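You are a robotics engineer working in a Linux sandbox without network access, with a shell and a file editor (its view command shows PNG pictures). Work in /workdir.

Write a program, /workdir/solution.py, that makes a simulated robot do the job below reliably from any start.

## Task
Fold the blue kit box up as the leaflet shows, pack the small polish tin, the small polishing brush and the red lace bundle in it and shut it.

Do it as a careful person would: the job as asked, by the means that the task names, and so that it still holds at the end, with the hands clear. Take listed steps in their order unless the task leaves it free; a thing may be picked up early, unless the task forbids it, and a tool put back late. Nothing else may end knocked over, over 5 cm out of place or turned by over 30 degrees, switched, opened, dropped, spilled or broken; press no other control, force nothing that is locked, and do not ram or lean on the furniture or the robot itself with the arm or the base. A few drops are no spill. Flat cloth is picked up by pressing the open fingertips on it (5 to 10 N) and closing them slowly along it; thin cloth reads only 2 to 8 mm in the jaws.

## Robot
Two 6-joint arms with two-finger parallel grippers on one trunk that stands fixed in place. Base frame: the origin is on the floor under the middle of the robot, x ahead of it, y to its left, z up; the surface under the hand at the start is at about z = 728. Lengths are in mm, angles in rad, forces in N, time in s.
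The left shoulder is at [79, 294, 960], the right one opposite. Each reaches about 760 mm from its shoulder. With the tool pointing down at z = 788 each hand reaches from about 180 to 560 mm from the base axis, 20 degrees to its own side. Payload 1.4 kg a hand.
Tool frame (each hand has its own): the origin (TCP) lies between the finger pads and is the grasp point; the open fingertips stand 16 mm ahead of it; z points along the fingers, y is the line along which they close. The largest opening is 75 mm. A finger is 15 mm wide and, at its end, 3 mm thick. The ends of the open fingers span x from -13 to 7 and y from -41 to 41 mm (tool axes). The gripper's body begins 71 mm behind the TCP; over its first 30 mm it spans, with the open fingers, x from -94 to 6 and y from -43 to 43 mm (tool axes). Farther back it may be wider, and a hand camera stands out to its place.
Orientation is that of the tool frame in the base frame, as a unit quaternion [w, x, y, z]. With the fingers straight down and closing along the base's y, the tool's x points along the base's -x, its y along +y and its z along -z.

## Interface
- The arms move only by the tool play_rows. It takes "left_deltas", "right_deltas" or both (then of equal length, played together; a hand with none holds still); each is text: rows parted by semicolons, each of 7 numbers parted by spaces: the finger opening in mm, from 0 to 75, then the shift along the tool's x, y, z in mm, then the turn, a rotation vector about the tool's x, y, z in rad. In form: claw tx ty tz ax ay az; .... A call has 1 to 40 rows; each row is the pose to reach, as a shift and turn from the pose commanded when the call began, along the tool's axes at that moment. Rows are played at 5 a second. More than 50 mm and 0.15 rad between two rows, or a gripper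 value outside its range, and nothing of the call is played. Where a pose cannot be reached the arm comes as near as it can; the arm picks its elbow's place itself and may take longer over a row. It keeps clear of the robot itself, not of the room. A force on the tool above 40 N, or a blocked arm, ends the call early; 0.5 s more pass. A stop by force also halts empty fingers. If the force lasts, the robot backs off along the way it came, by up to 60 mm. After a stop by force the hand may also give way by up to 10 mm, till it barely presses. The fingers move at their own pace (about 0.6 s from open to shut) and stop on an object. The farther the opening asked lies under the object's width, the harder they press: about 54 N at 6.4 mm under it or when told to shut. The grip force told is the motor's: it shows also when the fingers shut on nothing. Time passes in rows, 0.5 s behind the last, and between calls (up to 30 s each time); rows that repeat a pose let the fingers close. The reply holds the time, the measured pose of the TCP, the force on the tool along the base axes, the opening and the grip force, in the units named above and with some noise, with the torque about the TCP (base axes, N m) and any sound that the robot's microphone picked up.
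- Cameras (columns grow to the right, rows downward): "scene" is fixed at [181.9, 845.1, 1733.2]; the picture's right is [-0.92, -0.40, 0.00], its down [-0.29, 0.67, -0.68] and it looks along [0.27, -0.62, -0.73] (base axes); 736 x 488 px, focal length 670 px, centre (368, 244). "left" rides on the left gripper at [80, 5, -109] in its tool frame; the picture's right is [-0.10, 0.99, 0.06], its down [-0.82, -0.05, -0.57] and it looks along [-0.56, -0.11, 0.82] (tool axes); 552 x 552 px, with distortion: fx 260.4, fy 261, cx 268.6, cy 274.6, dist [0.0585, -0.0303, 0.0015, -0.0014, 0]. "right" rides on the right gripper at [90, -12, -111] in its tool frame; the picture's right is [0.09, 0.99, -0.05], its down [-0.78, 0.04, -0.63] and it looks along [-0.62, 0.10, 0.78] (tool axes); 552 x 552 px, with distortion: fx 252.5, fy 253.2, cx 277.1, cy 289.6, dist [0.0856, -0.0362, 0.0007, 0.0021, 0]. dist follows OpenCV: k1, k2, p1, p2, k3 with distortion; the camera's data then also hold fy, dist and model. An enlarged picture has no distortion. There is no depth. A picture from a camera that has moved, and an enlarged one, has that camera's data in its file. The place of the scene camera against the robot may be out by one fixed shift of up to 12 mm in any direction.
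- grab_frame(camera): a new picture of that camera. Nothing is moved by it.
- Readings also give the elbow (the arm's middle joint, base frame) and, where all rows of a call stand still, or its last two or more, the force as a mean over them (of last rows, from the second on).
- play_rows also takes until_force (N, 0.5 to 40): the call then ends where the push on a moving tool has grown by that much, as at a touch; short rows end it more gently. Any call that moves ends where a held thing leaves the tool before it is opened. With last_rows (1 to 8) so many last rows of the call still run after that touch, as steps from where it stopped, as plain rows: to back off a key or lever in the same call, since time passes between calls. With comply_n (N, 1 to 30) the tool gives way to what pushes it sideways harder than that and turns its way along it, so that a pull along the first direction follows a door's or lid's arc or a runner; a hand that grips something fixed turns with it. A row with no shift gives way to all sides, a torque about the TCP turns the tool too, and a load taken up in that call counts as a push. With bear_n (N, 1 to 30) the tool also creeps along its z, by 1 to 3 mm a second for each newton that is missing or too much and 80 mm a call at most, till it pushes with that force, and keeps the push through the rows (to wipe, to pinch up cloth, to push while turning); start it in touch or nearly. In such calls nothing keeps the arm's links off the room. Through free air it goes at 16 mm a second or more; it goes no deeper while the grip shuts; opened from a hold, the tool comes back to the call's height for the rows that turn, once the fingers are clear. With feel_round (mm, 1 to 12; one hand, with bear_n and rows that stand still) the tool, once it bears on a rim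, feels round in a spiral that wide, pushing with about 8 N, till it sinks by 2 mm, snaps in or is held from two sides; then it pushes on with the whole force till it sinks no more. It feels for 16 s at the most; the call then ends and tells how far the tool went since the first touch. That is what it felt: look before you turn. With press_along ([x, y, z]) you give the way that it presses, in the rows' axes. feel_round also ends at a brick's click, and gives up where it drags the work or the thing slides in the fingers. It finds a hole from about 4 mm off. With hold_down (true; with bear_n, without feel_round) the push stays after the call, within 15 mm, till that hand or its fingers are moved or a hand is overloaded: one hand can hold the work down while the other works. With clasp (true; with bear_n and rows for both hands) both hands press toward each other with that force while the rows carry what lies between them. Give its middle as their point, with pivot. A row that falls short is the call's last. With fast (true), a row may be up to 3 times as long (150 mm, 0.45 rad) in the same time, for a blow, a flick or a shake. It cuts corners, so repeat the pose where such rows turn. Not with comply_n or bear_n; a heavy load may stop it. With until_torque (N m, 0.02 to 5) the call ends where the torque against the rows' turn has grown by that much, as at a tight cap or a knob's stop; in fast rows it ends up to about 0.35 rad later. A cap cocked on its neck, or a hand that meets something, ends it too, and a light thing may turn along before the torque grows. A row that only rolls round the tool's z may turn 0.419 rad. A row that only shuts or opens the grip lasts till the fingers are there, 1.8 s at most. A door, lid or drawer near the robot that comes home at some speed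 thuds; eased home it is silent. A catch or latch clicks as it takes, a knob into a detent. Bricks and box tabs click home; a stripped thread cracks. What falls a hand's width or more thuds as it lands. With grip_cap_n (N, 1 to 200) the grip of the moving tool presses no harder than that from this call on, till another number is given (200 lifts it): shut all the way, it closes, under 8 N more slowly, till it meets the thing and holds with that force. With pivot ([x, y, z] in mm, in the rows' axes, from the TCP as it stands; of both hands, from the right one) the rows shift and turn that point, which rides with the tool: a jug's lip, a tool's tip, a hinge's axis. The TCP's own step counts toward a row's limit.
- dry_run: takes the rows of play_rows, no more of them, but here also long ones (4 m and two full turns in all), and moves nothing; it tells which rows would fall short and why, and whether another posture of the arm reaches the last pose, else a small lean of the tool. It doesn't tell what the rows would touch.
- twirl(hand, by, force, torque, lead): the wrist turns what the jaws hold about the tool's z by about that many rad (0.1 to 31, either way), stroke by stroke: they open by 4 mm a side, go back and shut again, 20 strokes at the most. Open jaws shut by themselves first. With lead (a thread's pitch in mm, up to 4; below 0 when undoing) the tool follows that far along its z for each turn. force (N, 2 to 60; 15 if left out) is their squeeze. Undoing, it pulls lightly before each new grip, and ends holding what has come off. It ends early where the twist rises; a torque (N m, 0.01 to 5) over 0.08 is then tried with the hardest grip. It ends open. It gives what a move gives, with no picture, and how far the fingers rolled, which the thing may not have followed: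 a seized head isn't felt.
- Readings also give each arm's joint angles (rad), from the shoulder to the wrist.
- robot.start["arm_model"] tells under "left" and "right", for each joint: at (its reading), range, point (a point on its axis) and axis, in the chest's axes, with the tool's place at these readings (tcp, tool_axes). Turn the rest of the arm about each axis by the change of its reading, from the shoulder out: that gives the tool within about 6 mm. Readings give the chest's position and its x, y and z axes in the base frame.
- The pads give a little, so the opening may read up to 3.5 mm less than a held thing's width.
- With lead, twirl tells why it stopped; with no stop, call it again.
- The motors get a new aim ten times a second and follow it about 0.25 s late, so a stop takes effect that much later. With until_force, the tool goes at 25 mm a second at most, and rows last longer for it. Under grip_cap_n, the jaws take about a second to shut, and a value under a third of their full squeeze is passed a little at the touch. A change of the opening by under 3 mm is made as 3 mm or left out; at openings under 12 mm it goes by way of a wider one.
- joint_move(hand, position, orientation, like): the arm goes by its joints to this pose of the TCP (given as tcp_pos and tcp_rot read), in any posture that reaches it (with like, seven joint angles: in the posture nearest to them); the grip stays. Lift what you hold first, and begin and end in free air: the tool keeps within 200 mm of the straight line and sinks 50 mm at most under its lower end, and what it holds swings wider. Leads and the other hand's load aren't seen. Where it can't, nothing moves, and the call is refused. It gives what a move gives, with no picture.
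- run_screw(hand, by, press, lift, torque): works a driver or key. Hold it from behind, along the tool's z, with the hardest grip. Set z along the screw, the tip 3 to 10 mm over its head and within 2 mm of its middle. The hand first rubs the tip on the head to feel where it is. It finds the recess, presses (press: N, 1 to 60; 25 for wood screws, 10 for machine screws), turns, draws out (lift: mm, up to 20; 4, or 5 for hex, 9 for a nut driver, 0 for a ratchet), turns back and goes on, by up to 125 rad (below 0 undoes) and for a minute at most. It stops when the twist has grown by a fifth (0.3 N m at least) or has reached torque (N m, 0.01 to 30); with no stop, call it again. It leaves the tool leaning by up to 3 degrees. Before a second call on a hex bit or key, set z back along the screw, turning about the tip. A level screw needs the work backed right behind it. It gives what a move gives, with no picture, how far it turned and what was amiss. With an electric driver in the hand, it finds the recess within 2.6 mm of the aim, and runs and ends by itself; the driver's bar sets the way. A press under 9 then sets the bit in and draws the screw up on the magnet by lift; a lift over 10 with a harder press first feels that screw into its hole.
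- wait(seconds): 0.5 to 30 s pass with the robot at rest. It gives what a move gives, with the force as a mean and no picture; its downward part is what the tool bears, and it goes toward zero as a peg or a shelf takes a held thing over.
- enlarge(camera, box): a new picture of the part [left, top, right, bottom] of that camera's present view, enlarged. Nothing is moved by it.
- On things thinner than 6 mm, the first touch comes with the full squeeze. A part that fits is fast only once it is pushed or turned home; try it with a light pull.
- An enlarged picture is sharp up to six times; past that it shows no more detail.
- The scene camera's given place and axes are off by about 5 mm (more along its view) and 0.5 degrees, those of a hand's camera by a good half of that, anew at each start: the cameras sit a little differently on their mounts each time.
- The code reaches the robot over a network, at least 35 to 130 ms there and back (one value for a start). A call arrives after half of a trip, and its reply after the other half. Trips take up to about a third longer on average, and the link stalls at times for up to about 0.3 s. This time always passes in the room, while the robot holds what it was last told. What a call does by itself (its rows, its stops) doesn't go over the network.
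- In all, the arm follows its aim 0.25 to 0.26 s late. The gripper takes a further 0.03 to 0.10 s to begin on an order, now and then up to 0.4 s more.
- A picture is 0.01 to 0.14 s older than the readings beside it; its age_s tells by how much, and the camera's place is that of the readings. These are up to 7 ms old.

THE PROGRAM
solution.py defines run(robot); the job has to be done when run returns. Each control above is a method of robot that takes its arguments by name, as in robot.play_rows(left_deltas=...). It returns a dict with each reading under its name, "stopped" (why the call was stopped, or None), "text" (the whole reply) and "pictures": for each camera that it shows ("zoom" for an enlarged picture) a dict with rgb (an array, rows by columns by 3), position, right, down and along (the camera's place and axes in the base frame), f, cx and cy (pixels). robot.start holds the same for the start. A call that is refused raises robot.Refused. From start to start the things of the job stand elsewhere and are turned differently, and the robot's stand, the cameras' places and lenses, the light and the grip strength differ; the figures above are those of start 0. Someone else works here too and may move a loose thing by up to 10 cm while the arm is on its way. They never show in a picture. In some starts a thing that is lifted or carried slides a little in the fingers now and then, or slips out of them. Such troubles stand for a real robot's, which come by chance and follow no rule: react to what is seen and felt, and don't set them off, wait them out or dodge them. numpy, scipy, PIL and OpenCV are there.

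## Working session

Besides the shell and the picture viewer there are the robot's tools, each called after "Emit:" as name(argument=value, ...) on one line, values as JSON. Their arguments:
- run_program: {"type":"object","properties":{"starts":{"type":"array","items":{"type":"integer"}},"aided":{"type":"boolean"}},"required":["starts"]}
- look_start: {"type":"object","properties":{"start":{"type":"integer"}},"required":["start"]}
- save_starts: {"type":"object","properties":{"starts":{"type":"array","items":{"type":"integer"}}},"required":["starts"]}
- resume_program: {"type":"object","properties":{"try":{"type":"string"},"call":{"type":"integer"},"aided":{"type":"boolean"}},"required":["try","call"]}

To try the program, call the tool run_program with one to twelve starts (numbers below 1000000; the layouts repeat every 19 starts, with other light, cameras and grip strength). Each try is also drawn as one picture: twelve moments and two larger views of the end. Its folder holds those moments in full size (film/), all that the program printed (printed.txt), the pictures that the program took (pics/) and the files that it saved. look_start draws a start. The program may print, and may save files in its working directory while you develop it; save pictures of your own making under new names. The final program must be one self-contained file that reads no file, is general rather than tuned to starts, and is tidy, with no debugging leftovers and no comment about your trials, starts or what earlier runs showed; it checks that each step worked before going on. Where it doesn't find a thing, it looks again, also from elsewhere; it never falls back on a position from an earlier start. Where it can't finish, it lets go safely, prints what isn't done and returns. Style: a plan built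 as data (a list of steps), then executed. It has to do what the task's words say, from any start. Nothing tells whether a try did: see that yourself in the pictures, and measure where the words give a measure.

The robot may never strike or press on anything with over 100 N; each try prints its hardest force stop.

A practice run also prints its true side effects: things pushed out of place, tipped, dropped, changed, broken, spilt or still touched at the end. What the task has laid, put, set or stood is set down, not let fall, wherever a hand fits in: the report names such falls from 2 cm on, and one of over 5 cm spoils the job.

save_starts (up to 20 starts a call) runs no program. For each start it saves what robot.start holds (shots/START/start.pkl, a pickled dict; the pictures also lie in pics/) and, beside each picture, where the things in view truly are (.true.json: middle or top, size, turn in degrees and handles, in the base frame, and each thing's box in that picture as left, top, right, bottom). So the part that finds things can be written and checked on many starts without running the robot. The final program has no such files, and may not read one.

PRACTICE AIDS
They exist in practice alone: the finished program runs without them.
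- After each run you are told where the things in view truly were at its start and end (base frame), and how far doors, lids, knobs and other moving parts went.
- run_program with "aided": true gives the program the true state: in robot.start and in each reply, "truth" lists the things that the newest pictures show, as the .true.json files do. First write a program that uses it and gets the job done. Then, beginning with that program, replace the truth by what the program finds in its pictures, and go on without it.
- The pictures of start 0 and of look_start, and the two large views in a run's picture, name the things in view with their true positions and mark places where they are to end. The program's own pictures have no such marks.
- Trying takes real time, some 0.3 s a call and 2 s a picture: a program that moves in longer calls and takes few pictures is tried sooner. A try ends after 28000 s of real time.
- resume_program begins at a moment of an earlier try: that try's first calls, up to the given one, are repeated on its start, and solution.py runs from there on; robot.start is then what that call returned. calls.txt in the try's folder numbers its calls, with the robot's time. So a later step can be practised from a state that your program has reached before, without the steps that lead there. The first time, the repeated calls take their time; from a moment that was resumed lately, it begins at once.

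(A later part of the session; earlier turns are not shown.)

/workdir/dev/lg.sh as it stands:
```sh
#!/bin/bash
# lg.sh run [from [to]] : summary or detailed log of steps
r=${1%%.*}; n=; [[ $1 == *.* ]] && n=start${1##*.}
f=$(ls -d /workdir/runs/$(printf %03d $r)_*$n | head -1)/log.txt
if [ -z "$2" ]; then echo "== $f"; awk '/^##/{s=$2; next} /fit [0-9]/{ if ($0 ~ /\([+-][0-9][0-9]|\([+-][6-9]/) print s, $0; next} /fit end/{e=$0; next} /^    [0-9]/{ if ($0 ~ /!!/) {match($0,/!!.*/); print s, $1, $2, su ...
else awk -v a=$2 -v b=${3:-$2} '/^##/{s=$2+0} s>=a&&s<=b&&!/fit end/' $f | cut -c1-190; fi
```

Emit:
run_program(starts=[50,51,52,56,42], aided=true)

```text
start 50: the program ran to its end; ended at 436 s after 203 calls; force stops 0; side effects: none; picture: runs/073_start50/film.png
truly, at the start (base frame, mm): blue kit box middle [472.0, 213.0, 732.0], turned 98.0 degrees; small polish tin middle [265.0, 370.0, 740.0], turned 9.0 degrees; blue kit box inside top [471.0, 212.0, 733.0], turned 98.0 degrees; small polishing brush middle [424.0, -132.0, 741.0], turned 9.0 degrees; red lace bundle middle [535.0, 427.0, 739.0], turned -36.0 degrees; blue kit box left lid wing middle [313.0, 81.0, 732.0], turned to 0.0 degrees (shut 90.0, open 0.0); blue kit box right back ear middle [368.0, 318.0, 732.0], turned to 0.0 degrees (shut 90.0, open 0.0); blue kit box right lid wing middle [283.0, 296.0, 732.0], turned to 0.0 degrees (shut 90.0, open 0.0); blue kit box left back ear middle [401.0, 83.0, 732.0], turned to 0.0 degrees (shut 90.0, open 0.0); blue kit box right side middle [456.0, 331.0, 732.0], turned to 0.0 degrees (shut 90.0, open 0.0); blue kit box lid flap middle [222.0, 178.0, 732.0], turned to 0.0 degrees (shut 90.0, open 0.0); blue kit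 box lid middle [301.0, 189.0, 732.0], turned to -0.0 degrees (shut 90.0, open 0.0); blue kit box back wall middle [384.0, 200.0, 732.0], turned to -0.0 degrees (shut 90.0, open 0.0); blue kit box right front ear middle [547.0, 343.0, 732.0], turned to -0.0 degrees (shut 90.0, open 0.0); blue kit box left side middle [489.0, 94.0, 732.0], turned to 0.0 degrees (shut 90.0, open 0.0); shaped foam pad middle [464.0, -251.0, 735.0], turned 33.0 degrees
truly, at the end (base frame, mm): blue kit box middle [402.0, 18.0, 732.0], turned -93.0 degrees; small polish tin middle [265.0, 370.0, 740.0], turned 9.0 degrees; blue kit box inside top [403.0, 18.0, 734.0], turned -93.0 degrees; small polishing brush middle [332.0, -240.0, 741.0], turned 7.0 degrees; red lace bundle middle [535.0, 427.0, 739.0], turned -36.0 degrees; blue kit box right side middle [397.0, -86.0, 753.0], turned to 70.7 degrees (shut 90.0, open 0.0); blue kit box left side middle [406.0, 116.0, 755.0], turned to 87.1 degrees (shut 90.0, open 0.0); blue kit box left front ear middle [316.0, 127.0, 754.0], turned to -13.2 degrees (shut 90.0, open 0.0); blue kit box right front ear middle [305.0, -82.0, 753.0], turned to -1.1 degrees (shut 90.0, open 0.0); blue kit box left back ear middle [495.0, 117.0, 754.0], turned to -13.2 degrees (shut 90.0, open 0.0); blue kit box right back ear middle [485.0, -90.0, 753.0], turned to -1.1 degrees (shut 90.0, open 0.0); blue kit box front wall middle [313.0, 22.0, 732.0], turned to 0.0 degrees (shut 90.0, open 0.0); shaped foam pad middle [464.0, -251.0, 735.0], turned 33.0 degrees; blue kit box wall top middle [287.0, 24.0, 732.0], turned to -0.0 degrees (shut 90.0, open 0.0); blue kit box back wall middle [491.0, 14.0, 732.0], turned to -0.0 degrees (shut 90.0, open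 0.0); blue kit box inner wall middle [261.0, 25.0, 732.0], turned to -0.0 degrees (shut 90.0, open 0.0)
truly, parts that move: blue kit box left lid wing turns from 90 (shut) to 0 (open) degrees: 0 at the start, 0 to 0 on the way, 0 at the end; blue kit box right back ear turns from 90 (shut) to 0 (open) degrees: 0 at the start, -1.2 to 0.2 on the way, -1.1 at the end; blue kit box right lid wing turns from 90 (shut) to 0 (open) degrees: 0 at the start, 0 to 0 on the way, 0 at the end; blue kit box left back ear turns from 90 (shut) to 0 (open) degrees: 0 at the start, -28 to 0.1 on the way, -13.2 at the end; blue kit box right side turns from 90 (shut) to 0 (open) degrees: 0 at the start, 0 to 87.5 on the way, 70.7 at the end; blue kit box lid flap turns from 90 (shut) to 0 (open) degrees: 0 at the start, 0 to 0 on the way, -0 at the end; blue kit box lid turns from 90 (shut) to 0 (open) degrees: -0 at the start, -0 to 2.3 on the way, -0 at the end; blue kit box back wall turns from 90 (shut) to 0 (open) degrees: -0 at the start, -0 to 2.8 on the way, -0 at the end
fold the right side up: the fingers slipped off the edge

start 51: the program ran to its end; ended at 421 s after 210 calls; force stops 0; side effects: none; picture: runs/073_start51/film.png
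truly, at the start (base frame, mm): blue kit box middle [421.0, 99.0, 728.0], turned -144.0 degrees; small polish tin middle [624.0, 235.0, 736.0], turned -142.0 degrees; blue kit box inside top [422.0, 98.0, 729.0], turned -144.0 degrees; small polishing brush middle [331.0, -139.0, 737.0], turned -26.0 degrees; red lace bundle middle [494.0, 296.0, 735.0], turned 109.0 degrees; blue kit box inner wall middle [337.0, 213.0, 728.0], turned to 0.0 degrees (shut 90.0, open 0.0); blue kit box wall top middle [352.0, 192.0, 728.0], turned to -0.0 degrees (shut 90.0, open 0.0); blue kit box front wall middle [368.0, 171.0, 728.0], turned to -0.0 degrees (shut 90.0, open 0.0); blue kit box left front ear middle [462.0, 244.0, 728.0], turned to -0.0 degrees (shut 90.0, open 0.0); blue kit box right side middle [324.0, 29.0, 728.0], turned to 0.0 degrees (shut 90.0, open 0.0); blue kit box right back ear middle [377.0, -43.0, 728.0], turned to 0.0 degrees (shut 90.0, open 0.0); blue kit box right front ear middle [270.0, 103.0, 728.0], turned to -0.0 degrees (shut 90.0, open 0.0); blue kit box left side middle [517.0, 170.0, 728.0], turned to 0.0 degrees (shut 90.0, open 0.0); blue kit box right lid wing middle [437.0, -107.0, 728.0], turned to 0.0 degrees (shut 90.0, open 0.0); blue kit box back wall middle [473.0, 27.0, 728.0], turned to -0.0 degrees (shut 90.0, open 0.0); blue kit box left back ear middle [569.0, 98.0, 728.0], turned to 0.0 degrees (shut 90.0, open 0.0)
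truly, at the end (base frame, mm): blue kit box middle [388.0, 18.0, 728.0], turned -91.0 degrees; small polish tin middle [563.0, 295.0, 736.0], turned -143.0 degrees; blue kit box inside top [390.0, 18.0, 729.0], turned -91.0 degrees; small polishing brush middle [337.0, -235.0, 737.0], turned 3.0 degrees; red lace bundle middle [494.0, 296.0, 735.0], turned 109.0 degrees; blue kit box right side middle [386.0, -80.0, 751.0], turned to 86.5 degrees (shut 90.0, open 0.0); blue kit box left side middle [390.0, 116.0, 751.0], turned to 85.8 degrees (shut 90.0, open 0.0); blue kit box left front ear middle [299.0, 123.0, 750.0], turned to -10.5 degrees (shut 90.0, open 0.0); blue kit box right front ear middle [295.0, -85.0, 750.0], turned to -12.4 degrees (shut 90.0, open 0.0); blue kit box right back ear middle [474.0, -87.0, 750.0], turned to -12.4 degrees (shut 90.0, open 0.0); blue kit box left back ear middle [478.0, 119.0, 750.0], turned to -10.6 degrees (shut 90.0, open 0.0); blue kit box front wall middle [299.0, 19.0, 728.0], turned to 0.0 degrees (shut 90.0, open 0.0); blue kit box wall top middle [273.0, 20.0, 728.0], turned to 0.0 degrees (shut 90.0, open 0.0); blue kit box back wall middle [477.0, 16.0, 728.0], turned to 0.0 degrees (shut 90.0, open 0.0); blue kit box inner wall middle [248.0, 20.0, 728.0], turned to -0.0 degrees (shut 90.0, open 0.0); blue kit box right lid wing middle [562.0, -95.0, 728.0], turned to 0.0 degrees (shut 90.0, open 0.0)
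truly, parts that move: blue kit box inner wall turns from 90 (shut) to 0 (open) degrees: 0 at the start, 0 to 0 on the way, -0 at the end; blue kit box wall top turns from 90 (shut) to 0 (open) degrees: -0 at the start, -0 to -0 on the way, 0 at the end; blue kit box front wall turns from 90 (shut) to 0 (open) degrees: -0 at the start, -0 to -0 on the way, 0 at the end; blue kit box left front ear turns from 90 (shut) to 0 (open) degrees: -0 at the start, -24.4 to 0.3 on the way, -10.5 at the end; blue kit box right side turns from 90 (shut) to 0 (open) degrees: 0 at the start, 0 to 145.9 on the way, 86.5 at the end; blue kit box right back ear turns from 90 (shut) to 0 (open) degrees: 0 at the start, -27.3 to 0.1 on the way, -12.4 at the end; blue kit box right front ear turns from 90 (shut) to 0 (open) degrees: -0 at the start, -27.3 to -0 on the way, -12.4 at the end; blue kit box left side turns from 90 (shut) to 0 (open) degrees: 0 at the start, 0 to 144.8 on the way, 85.8 at the end

start 52: the program ran to its end; ended at 396 s after 193 calls; force stops 0; side effects: none; picture: runs/073_start52/film.png
truly, at the start (base frame, mm): blue kit box middle [448.0, 19.0, 739.0], turned -97.0 degrees; small polish tin middle [447.0, 231.0, 747.0], turned 136.0 degrees; blue kit box inside top [450.0, 19.0, 741.0], turned -97.0 degrees; small polishing brush middle [428.0, -169.0, 749.0], turned 139.0 degrees; red lace bundle middle [520.0, 238.0, 747.0], turned 131.0 degrees; blue kit box right front ear middle [343.0, -88.0, 739.0], turned to -0.0 degrees (shut 90.0, open 0.0); blue kit box inner wall middle [309.0, 36.0, 739.0], turned to -0.0 degrees (shut 90.0, open 0.0); blue kit box wall top middle [334.0, 33.0, 739.0], turned to -0.0 degrees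 (shut 90.0, open 0.0); blue kit box front wall middle [360.0, 30.0, 739.0], turned to -0.0 degrees (shut 90.0, open 0.0); blue kit box right side middle [434.0, -99.0, 739.0], turned to 0.0 degrees (shut 90.0, open 0.0); blue kit box left front ear middle [372.0, 148.0, 739.0], turned to -0.0 degrees (shut 90.0, open 0.0); blue kit box left side middle [463.0, 137.0, 739.0], turned to 0.0 degrees (shut 90.0, open 0.0); blue kit box right back ear middle [522.0, -110.0, 739.0], turned to 0.0 degrees (shut 90.0, open 0.0); blue kit box back wall middle [537.0, 8.0, 739.0], turned to -0.0 degrees (shut 90.0, open 0.0); blue kit box left back ear middle [551.0, 126.0, 739.0], turned to 0.0 degrees (shut 90.0, open 0.0); blue kit box right lid wing middle [610.0, -110.0, 739.0], turned to 0.0 degrees (shut 90.0, open 0.0)
truly, at the end (base frame, mm): blue kit box middle [432.0, 4.0, 739.0], turned -92.0 degrees; small polish tin middle [432.0, 267.0, 747.0], turned 136.0 degrees; blue kit box inside top [434.0, 4.0, 741.0], turned -92.0 degrees; small polishing brush middle [432.0, -259.0, 749.0], turned 169.0 degrees; red lace bundle middle [540.0, 250.0, 747.0], turned 160.0 degrees; blue kit box left side middle [436.0, 102.0, 762.0], turned to 85.6 degrees (shut 90.0, open 0.0); blue kit box right side middle [428.0, -94.0, 762.0], turned to 86.5 degrees (shut 90.0, open 0.0); blue kit box left front ear middle [345.0, 110.0, 761.0], turned to -9.8 degrees (shut 90.0, open 0.0); blue kit box right front ear middle [337.0, -97.0, 761.0], turned to -12.3 degrees (shut 90.0, open 0.0); blue kit box right back ear middle [516.0, -103.0, 761.0], turned to -12.3 degrees (shut 90.0, open 0.0); blue kit box left back ear middle [525.0, 103.0, 761.0], turned to -9.8 degrees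 (shut 90.0, open 0.0); blue kit box front wall middle [343.0, 7.0, 739.0], turned to 0.0 degrees (shut 90.0, open 0.0); blue kit box wall top middle [317.0, 8.0, 739.0], turned to -0.0 degrees (shut 90.0, open 0.0); blue kit box back wall middle [522.0, 0.0, 739.0], turned to 0.0 degrees (shut 90.0, open 0.0); blue kit box inner wall middle [292.0, 9.0, 739.0], turned to -0.0 degrees (shut 90.0, open 0.0); blue kit box right lid wing middle [604.0, -112.0, 739.0], turned to 0.0 degrees (shut 90.0, open 0.0)
truly, parts that move: blue kit box right front ear turns from 90 (shut) to 0 (open) degrees: -0 at the start, -27.5 to -0 on the way, -12.3 at the end; blue kit box inner wall turns from 90 (shut) to 0 (open) degrees: -0 at the start, -0 to -0 on the way, -0 at the end; blue kit box wall top turns from 90 (shut) to 0 (open) degrees: -0 at the start, -0 to -0 on the way, -0 at the end; blue kit box front wall turns from 90 (shut) to 0 (open) degrees: -0 at the start, -0 to -0 on the way, 0 at the end; blue kit box right side turns from 90 (shut) to 0 (open) degrees: 0 at the start, 0 to 145.9 on the way, 86.5 at the end; blue kit box left front ear turns from 90 (shut) to 0 (open) degrees: -0 at the start, -22.8 to -0 on the way, -9.8 at the end; blue kit box left side turns from 90 (shut) to 0 (open) degrees: 0 at the start, 0 to 144.2 on the way, 85.6 at the end; blue kit box right back ear turns from 90 (shut) to 0 (open) degrees: 0 at the start, -27.4 to 0 on the way, -12.3 at the end
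fold the left side up: the fingers slipped off the edge
fold the left side up: the left side stands at 43 degrees

start 56: the program ran to its end; ended at 562 s after 263 calls; force stops 0; side effects: none; picture: runs/073_start56/film.png
truly, at the start (base frame, mm): blue kit box middle [406.0, 29.0, 732.0], turned 74.0 degrees; small polish tin middle [579.0, 231.0, 740.0], turned 83.0 degrees; blue kit box inside top [404.0, 30.0, 734.0], turned 74.0 degrees; small polishing brush middle [677.0, 299.0, 742.0], turned 105.0 degrees; red lace bundle middle [459.0, -193.0, 740.0], turned -171.0 degrees; blue kit box left back ear middle [288.0, -60.0, 732.0], turned to 0.0 degrees (shut 90.0, open 0.0); blue kit box left side middle [373.0, -85.0, 732.0], turned to 0.0 degrees (shut 90.0, open 0.0); blue kit box left lid wing middle [207.0, -26.0, 732.0], turned to 0.0 degrees (shut 90.0, open 0.0); blue kit box back wall middle [320.0, 54.0, 732.0], turned to 0.0 degrees (shut 90.0, open 0.0); blue kit box left front ear middle [461.0, -111.0, 732.0], turned to 0.0 degrees (shut 90.0, open 0.0); blue kit box lid middle [239.0, 77.0, 732.0], turned to -0.0 degrees (shut 90.0, open 0.0); blue kit box front wall middle [492.0, 4.0, 732.0], turned to 0.0 degrees (shut 90.0, open 0.0); blue kit box wall top middle [516.0, -3.0, 732.0], turned to 0.0 degrees (shut 90.0, open 0.0); blue kit box inner wall middle [541.0, -10.0, 732.0], turned to 0.0 degrees (shut 90.0, open 0.0); blue kit box lid flap middle [163.0, 100.0, 732.0], turned to -0.0 degrees (shut 90.0, open 0.0); shaped foam pad middle [434.0, -298.0, 736.0], turned 3.0 degrees
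truly, at the end (base frame, mm): blue kit box middle [411.0, 3.0, 732.0], turned -89.0 degrees; small polish tin middle [568.0, 258.0, 740.0], turned 112.0 degrees; blue kit box inside top [413.0, 3.0, 734.0], turned -89.0 degrees; small polishing brush middle [677.0, 299.0, 742.0], turned 105.0 degrees; red lace bundle middle [569.0, -283.0, 740.0], turned -80.0 degrees; blue kit box right side middle [413.0, -95.0, 755.0], turned to 85.2 degrees (shut 90.0, open 0.0); blue kit box left side middle [410.0, 101.0, 755.0], turned to 86.9 degrees (shut 90.0, open 0.0); blue kit box right front ear middle [322.0, -101.0, 754.0], turned to -8.7 degrees (shut 90.0, open 0.0); blue kit box left front ear middle [318.0, 106.0, 754.0], turned to -13.0 degrees (shut 90.0, open 0.0); blue kit box right back ear middle [502.0, -97.0, 754.0], turned to -8.7 degrees (shut 90.0, open 0.0); blue kit box left back ear middle [497.0, 109.0, 754.0], turned to -13.0 degrees (shut 90.0, open 0.0); blue kit box front wall middle [322.0, 2.0, 732.0], turned to 0.0 degrees (shut 90.0, open 0.0); blue kit box wall top middle [296.0, 1.0, 732.0], turned to -0.0 degrees (shut 90.0, open 0.0); blue kit box back wall middle [501.0, 5.0, 732.0], turned to 0.0 degrees (shut 90.0, open 0.0); shaped foam pad middle [434.0, -298.0, 736.0], turned 3.0 degrees; blue kit box inner wall middle [271.0, 1.0, 732.0], turned to 0.0 degrees (shut 90.0, open 0.0)
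truly, parts that move: blue kit box left back ear turns from 90 (shut) to 0 (open) degrees: 0 at the start, -27.9 to 0.1 on the way, -13 at the end; blue kit box left side turns from 90 (shut) to 0 (open) degrees: 0 at the start, 0 to 146.5 on the way, 86.9 at the end; blue kit box left lid wing turns from 90 (shut) to 0 (open) degrees: 0 at the start, 0 to 0 on the way, 0 at the end; blue kit box back wall turns from 90 (shut) to 0 (open) degrees: 0 at the start, 0 to 0 on the way, 0 at the end; blue kit box left front ear turns from 90 (shut) to 0 (open) degrees: 0 at the start, -27.9 to 0 on the way, -13 at the end; blue kit box lid turns from 90 (shut) to 0 (open) degrees: -0 at the start, -0.1 to -0 on the way, -0 at the end; blue kit box front wall turns from 90 (shut) to 0 (open) degrees: 0 at the start, 0 to 0 on the way, 0 at the end; blue kit box wall top turns from 90 (shut) to 0 (open) degrees: 0 at the start, 0 to 0 on the way, -0 at the end

start 42: the program ran to its end; ended at 468 s after 229 calls; force stops 0; side effects: none; picture: runs/073_start42/film.png
truly, at the start (base frame, mm): blue kit box middle [452.0, -37.0, 729.0], turned -163.0 degrees; small polish tin middle [384.0, 229.0, 737.0], turned -152.0 degrees; blue kit box inside top [453.0, -39.0, 731.0], turned -163.0 degrees; small polishing brush middle [500.0, 252.0, 739.0], turned 15.0 degrees; red lace bundle middle [278.0, -240.0, 737.0], turned 34.0 degrees; blue kit box right back ear middle [364.0, -156.0, 729.0], turned to 0.0 degrees (shut 90.0, open 0.0); blue kit box right side middle [338.0, -71.0, 729.0], turned to 0.0 degrees (shut 90.0, open 0.0); blue kit box right lid wing middle [398.0, -237.0, 729.0], turned to 0.0 degrees (shut 90.0, open 0.0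); blue kit box back wall middle [478.0, -123.0, 729.0], turned to -0.0 degrees (shut 90.0, open 0.0); blue kit box lid middle [502.0, -203.0, 729.0], turned to -0.0 degrees (shut 90.0, open 0.0); blue kit box right front ear middle [312.0, 17.0, 729.0], turned to -0.0 degrees (shut 90.0, open 0.0); shaped foam pad middle [382.0, -323.0, 733.0], turned -44.0 degrees; blue kit box inner wall middle [412.0, 98.0, 729.0], turned to 0.0 degrees (shut 90.0, open 0.0); blue kit box front wall middle [427.0, 48.0, 729.0], turned to -0.0 degrees (shut 90.0, open 0.0); blue kit box wall top middle [419.0, 73.0, 729.0], turned to -0.0 degrees (shut 90.0, open 0.0); blue kit box lid flap middle [525.0, -279.0, 729.0], turned to 0.0 degrees (shut 90.0, open 0.0)
truly, at the end (base frame, mm): blue kit box middle [399.0, 20.0, 730.0], turned -92.0 degrees; small polish tin middle [378.0, 285.0, 737.0], turned -152.0 degrees; blue kit box inside top [401.0, 20.0, 731.0], turned -92.0 degrees; small polishing brush middle [502.0, 287.0, 739.0], turned 15.0 degrees; red lace bundle middle [278.0, -240.0, 737.0], turned 34.0 degrees; blue kit box left side middle [402.0, 118.0, 752.0], turned to 87.0 degrees (shut 90.0, open 0.0); blue kit box right side middle [396.0, -78.0, 752.0], turned to 85.3 degrees (shut 90.0, open 0.0); blue kit box left front ear middle [311.0, 127.0, 752.0], turned to -13.1 degrees (shut 90.0, open 0.0); blue kit box right front ear middle [305.0, -80.0, 752.0], turned to -8.8 degrees (shut 90.0, open 0.0); blue kit box left back ear middle [490.0, 121.0, 752.0], turned to -13.2 degrees (shut 90.0, open 0.0); blue kit box right back ear middle [485.0, -85.0, 752.0], turned to -8.8 degrees (shut 90.0, open 0.0); blue kit box front wall middle [310.0, 22.0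, 730.0], turned to 0.0 degrees (shut 90.0, open 0.0); blue kit box wall top middle [284.0, 23.0, 730.0], turned to -0.0 degrees (shut 90.0, open 0.0); blue kit box back wall middle [488.0, 18.0, 730.0], turned to 0.0 degrees (shut 90.0, open 0.0); blue kit box inner wall middle [259.0, 24.0, 730.0], turned to 0.0 degrees (shut 90.0, open 0.0); blue kit box left lid wing middle [578.0, 124.0, 730.0], turned to 0.0 degrees (shut 90.0, open 0.0)
truly, parts that move: blue kit box right back ear turns from 90 (shut) to 0 (open) degrees: 0 at the start, -21.6 to 0.1 on the way, -8.8 at the end; blue kit box right side turns from 90 (shut) to 0 (open) degrees: 0 at the start, 0 to 143.8 on the way, 85.3 at the end; blue kit box right lid wing turns from 90 (shut) to 0 (open) degrees: 0 at the start, 0 to 0 on the way, 0 at the end; blue kit box back wall turns from 90 (shut) to 0 (open) degrees: -0 at the start, -0 to -0 on the way, 0 at the end; blue kit box lid turns from 90 (shut) to 0 (open) degrees: -0 at the start, -0 to -0 on the way, -0 at the end; blue kit box right front ear turns from 90 (shut) to 0 (open) degrees: -0 at the start, -21.7 to -0 on the way, -8.8 at the end; blue kit box inner wall turns from 90 (shut) to 0 (open) degrees: 0 at the start, 0 to 0 on the way, 0 at the end; blue kit box front wall turns from 90 (shut) to 0 (open) degrees: -0 at the start, -0 to -0 on the way, 0 at the end
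fold the right side up: the fingers slipped off the edge
fold the right side up: the right side stands at 69 degrees
```

```bash
cd /workdir; dev/lg.sh 73.50 6 | head -24; dev/lg.sh 73.52 7 | head -24; dev/lg.sh 73.42 6 | head -22; grep -h '!!' runs/073*/log.txt | cut -c1-160 | head -20
```

```text
## 6 fold the right side up t=304 cpu 36
    138 travel  l(48,0,19 lag -2,0,1 g20.0) r(151,-1,23 lag -1,1,2 g0.0)
    139 fold_side  l(54,-8,-3 lag -8,8,6 F 0,0,-27 g20.0) lF31
    140 pry_side  r(150,-1,0 lag -2,1,0 F 0,0,-3 g0.0) lF31
    141 pry_side  r(137,1,0 lag 1,-1,0 F -15,0,-4 g0.0) l(51,-7,-1 lag -5,7,4 F -6,0,-27 g20.0) lF33
    142 pry_side  r(137,1,1 lag 1,-1,-1 F -15,0,0 g0.0) lF32
    143 pry_side  r(136,2,8 lag 2,-2,-3 F -15,0,0 g0.0) lF32 rs=9
    144 pry_side  r(136,1,11 lag 1,-1,-1 F -15,0,0 g0.0) lF32 rs=14
    145 pry_side  r(132,2,18 lag 3,-2,-3 F -16,0,0 g0.0) lF32 rs=23
    146 pry_side  r(129,2,24 lag 5,-2,-4 F -16,0,-2 g0.0) lF32 rs=32
    147 pry_side  r(125,1,29 lag 7,-1,-6 F -15,0,-4 g0.0) lF31 rs=43
    148 pry_side  r(96,2,43 lag 32,-2,-16 F -15,0,-6 g0.0) lF32 rs=88
    149 pry_side  r(153,5,49 lag 1,-5,2 g0.0) l(54,-8,-3 lag -8,8,6 F 0,0,-27 g20.0) lF31 rs=71
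    150 ease_off  l(46,3,19 lag 0,-3,-1 g20.0)
fold the right side up: the fingers slipped off the edge
    151 let_go  l(46,2,19 lag 0,0,0 g20.0) r(152,7,48 lag 1,-2,0 g0.0)
    152 let_go  l(47,3,19 lag 0,0,0 g34.0) r(152,7,48 lag 1,-2,0 g0.0)
    153 let_go  l(66,3,91 lag 0,0,-1 g34.0) r(142,5,88 lag -1,-1,2 g0.0)
    154 let_go  l(172,-4,90 lag -2,0,0 g34.0) r(169,6,88 lag 1,0,2 g0.0)
    157 travel  l(141,100,152 lag -1,0,-2 g0.0) r(141,101,147 lag -1,-1,3 g0.0)
    160 travel  l(135,-16,114 lag 0,1,1 g0.0) r(137,-14,114 lag -2,-1,1 g0.0)
  fit 162 [402.  18. 730.] -92.9 err [-1.3 -4.7  1.1] -0.7 rs=71
## 7 fold the left side up t=264 cpu 41
    133 travel  r(48,-2,19 lag -2,2,1 g20.0) l(150,-3,24 lag 0,3,1 g0.0)
    134 fold_side  r(54,-9,-4 lag -8,9,7 F 0,0,-27 g20.0) rF30
    135 pry_side  l(149,-1,0 lag -1,1,0 F 0,0,-3 g0.0) rF29
    136 pry_side  l(138,0,0 lag 0,0,0 F -15,0,-4 g0.0) r(51,-8,-4 lag -5,8,7 F -6,0,-27 g20.0) rF31
    137 pry_side  l(137,1,1 lag 0,-1,-1 F -15,0,0 g0.0) rF31
    138 pry_side  l(137,0,5 lag 0,0,0 F -15,0,0 g0.0) rF33 ls=6
    139 pry_side  l(136,0,11 lag 1,0,-1 F -15,0,0 g0.0) rF31 ls=13
    140 pry_side  l(133,0,18 lag 3,0,-4 F -16,0,0 g0.0) rF29 ls=24
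    141 pry_side  l(128,1,26 lag 5,-1,-7 F -16,0,-2 g0.0) rF31 ls=35
    142 pry_side  l(124,0,31 lag 8,0,-8 F -15,0,-4 g0.0) rF31 ls=45
    143 pry_side  l(112,0,39 lag 16,0,-12 F -15,0,-6 g0.0) rF29 ls=65
    144 pry_side  l(154,4,50 lag 1,-4,1 g0.0) r(54,-9,-5 lag -8,9,8 F 0,0,-27 g20.0) rF29 ls=43
    145 ease_off  r(46,1,17 lag 0,-1,1 g20.0)
fold the left side up: the fingers slipped off the edge
    146 let_go  l(154,4,47 lag 0,0,2 g0.0) r(46,0,17 lag 0,1,0 g20.0)
    147 let_go  l(154,4,47 lag 0,0,2 g0.0) r(46,0,18 lag 0,0,-1 g34.0)
    148 let_go  l(143,2,89 lag -1,1,1 g0.0) r(65,1,91 lag 0,-1,-1 g34.0)
    149 let_go  l(170,3,88 lag 0,0,2 g0.0) r(170,6,90 lag 0,-1,0 g34.0)
    152 travel  l(140,99,149 lag 0,1,1 g0.0) r(140,100,152 lag 0,0,-2 g0.0)
    155 travel  l(136,-14,113 lag -1,-1,2 g0.0) r(135,-16,114 lag 0,1,1 g0.0)
  fit 157 [432.   4. 738.] -92.3 err [-3.6  0.9 -3.7] 0.2 wt=-0(-3) rs=86 rfe=-12 rbe=-12 ls=43
fold the left side up: the left side stands at 43 degrees
    158 let_go  l(134,-13,113 lag 1,-1,0 g0.0) r(135,-16,115 lag 0,0,0 g0.0)
## 6 fold the right side up t=266 cpu 35
    129 travel  l(48,-1,18 lag -2,1,2 g20.0) r(151,0,24 lag -1,0,1 g0.0)
    130 fold_side  l(55,-7,-3 lag -9,7,6 F 0,0,-27 g20.0) lF30
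    131 pry_side  r(151,-1,-1 lag -3,1,1 F 0,0,-3 g0.0) lF31
    132 pry_side  r(137,3,0 lag 1,-3,0 F -15,0,-4 g0.0) l(52,-7,-3 lag -6,7,6 F -6,0,-27 g20.0) lF32
    133 pry_side  r(137,2,1 lag 1,-2,-1 F -15,0,0 g0.0) lF33
    134 pry_side  r(136,3,8 lag 1,-3,-3 F -15,0,0 g0.0) lF33 rs=9
    135 pry_side  r(135,2,11 lag 1,-2,-1 F -15,0,0 g0.0) lF32 rs=14
    136 pry_side  r(133,3,18 lag 3,-3,-3 F -16,0,0 g0.0) lF32 rs=24
    137 pry_side  r(129,3,25 lag 5,-3,-5 F -16,0,-2 g0.0) lF31 rs=35
    138 pry_side  r(115,2,37 lag 16,-2,-14 F -15,0,-4 g0.0) lF31 rs=60
    139 pry_side  r(153,3,50 lag 1,-3,1 g0.0) l(55,-7,-4 lag -9,7,7 F 0,0,-27 g20.0) lF32 rs=68
    140 ease_off  l(46,3,19 lag 0,-3,-1 g20.0)
fold the right side up: the fingers slipped off the edge
    141 let_go  l(45,5,21 lag 1,-2,-1 g20.0) r(155,2,48 lag -1,0,1 g0.0)
    142 let_go  l(45,5,21 lag 1,-2,-1 g34.0) r(155,1,48 lag -1,0,2 g0.0)
    143 let_go  l(65,5,91 lag 0,-2,-1 g34.0) r(143,2,88 lag -1,-1,2 g0.0)
    144 let_go  l(171,-2,90 lag -1,1,0 g34.0) r(170,2,88 lag 0,1,2 g0.0)
    147 travel  l(140,102,151 lag 0,-2,-1 g0.0) r(139,100,148 lag 1,0,2 g0.0)
    150 travel  l(134,-14,114 lag 1,-1,1 g0.0) r(136,-15,113 lag -1,0,2 g0.0)
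  fit 152 [399.  21. 728.] -91.1 err [-9.9 -1.7  4.7] -1.4 rs=68
fold the right side up: the right side stands at 69 degrees
```

```bash
cd /workdir; for s in 50 56; do dev/lg.sh 73.$s 4 | grep -E "turn_blan|box[0-9]" | cut -c1-100; done
```

```text
    33 stroke  l(127,40,3 lag -2,6,-3 F 5,0,-10 g0.0) box495,126,101.0
    43 turn_blan  l(-106,-135,3 lag 3,2,-3 g0.0)
    45 stroke  l(-210,64,-1 lag -3,9,-1 F 0,1,-2 g0.0) box456,145,128.9
    48 ease_off  r(1,55,14 lag -1,-1,4 g0.0) box458,147,128.9
    54 turn_blan  l(-103,-133,1 lag -1,1,-1 g0.0)
    56 stroke  l(-214,-2,-1 lag 7,6,0 F 0,1,-2 g0.0) box409,156,163.2
    58 stroke  l(-213,4,0 lag 19,7,-1 F 0,1,-2 g0.0) box407,155,164.3
    61 ease_off  r(1,57,12 lag -1,-3,6 g0.0) box409,159,164.3
    66 stroke  l(68,33,3 lag -4,0,-3 F 5,-2,-10 g0.0) box452,158,165.5
    74 turn_blan  r(100,248,-1 lag -1,-1,1 g0.0)
    76 stroke  r(-131,234,-9 lag -5,-11,3 F -1,-1,-2 g0.0) box435,162,-145.2
    78 ease_off  l(4,48,16 lag -4,6,2 g0.0) bw=0 l=0 box432,161,-145.2
    84 turn_blan  l(153,-45,2 lag -2,0,-2 g0.0)
    86 stroke  l(-4,-139,-1 lag -4,13,-1 F -1,0,-2 g0.0) box384,118,-101.5
    87 stroke  l(-8,-138,0 lag -5,24,-1 F -1,0,-2 g0.0) box384,117,-100.4
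    88 stroke  l(-12,-137,0 lag -2,35,-1 F -1,0,-2 g0.0) box385,114,-99.2
    91 ease_off  r(-1,51,17 lag 1,3,1 g0.0) box387,117,-99.2
    96 stroke  l(-119,105,4 lag 3,-8,-4 F -5,2,-10 g0.0) box412,29,-101.5
    106 turn_blan  l(151,-45,0 lag 0,0,0 g0.0)
    108 stroke  l(127,-82,1 lag -9,-1,-1 F -1,-1,-2 g0.0) box403,20,-94.6
    109 stroke  l(122,-87,1 lag -15,2,-1 F -1,-1,-2 g0.0) box402,19,-93.4
    43 stroke  l(-23,2,1 lag 1,1,-1 F -2,-5,-10 g0.0) box435,33,73.7
    50 turn_blan  r(-101,-133,3 lag -2,1,-3 g0.0)
    52 stroke  r(-203,63,-2 lag -9,10,-2 F 0,1,-2 g0.0) box415,23,59.3
    63 turn_blan  r(-100,-132,2 lag -3,0,-2 g0.0)
    65 stroke  r(-198,-3,-2 lag -9,7,-1 F 0,1,-2 g0.0) box396,17,47.0
    74 stroke  l(-28,14,1 lag 0,-4,-1 F -3,-4,-10 g0.0) box418,13,46.2
    75 stroke  l(-30,10,1 lag 1,-5,-1 F -3,-4,-10 g0.0) box422,12,46.2
    82 turn_blan  r(-101,-132,4 lag -2,0,-4 g0.0)
    84 stroke  r(-200,-1,-2 lag -7,5,-1 F 0,1,-2 g0.0) box397,9,29.4
    94 turn_blan  r(-103,-132,0 lag 0,-1,0 g0.0)
    96 stroke  r(-178,-63,-2 lag -3,3,-1 F -1,1,-2 g0.0) box384,9,20.4
    104 turn_blan  r(109,-127,3 lag -1,0,-3 g0.0)
    106 stroke  r(-125,-127,-2 lag 3,8,1 F -1,1,-2 g0.0) box309,15,-34.0
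    107 stroke  r(-127,-122,-2 lag 8,12,1 F -1,1,-2 g0.0) box308,17,-35.6
    116 stroke  l(-63,81,1 lag -5,0,-1 F -5,2,-10 g0.0) box343,7,-35.6
    117 stroke  l(-69,83,1 lag -3,-3,-1 F -5,2,-10 g0.0) box347,5,-35.6
    124 turn_blan  l(142,169,0 lag -2,0,0 g0.0)
    126 stroke  l(-11,245,-1 lag -15,-12,0 F -1,0,-2 g0.0) box344,27,-77.9
    127 stroke  l(-23,240,-1 lag -15,-16,0 F -1,0,-2 g0.0) box340,29,-82.0
    128 stroke  l(-28,237,-1 lag -13,-20,0 F -1,0,-2 g0.0) box338,29,-84.2
    131 ease_off  r(2,51,14 lag -2,3,4 g0.0) box337,32,-84.2
    136 stroke  l(-58,154,0 lag 4,-5,0 F -2,4,-10 g0.0) box402,1,-83.1
    144 turn_blan  r(150,-44,2 lag 1,-1,-2 g0.0)
    146 stroke  r(137,-68,-1 lag -9,-5,-1 F -1,-1,-2 g0.0) box400,6,-86.6
    147 stroke  r(131,-76,-1 lag -12,-3,-1 F -1,-1,-2 g0.0) box399,9,-88.3
    156 stroke  l(-18,87,-1 lag 0,0,1 F -2,4,-10 g0.0) box410,3,-88.9
```

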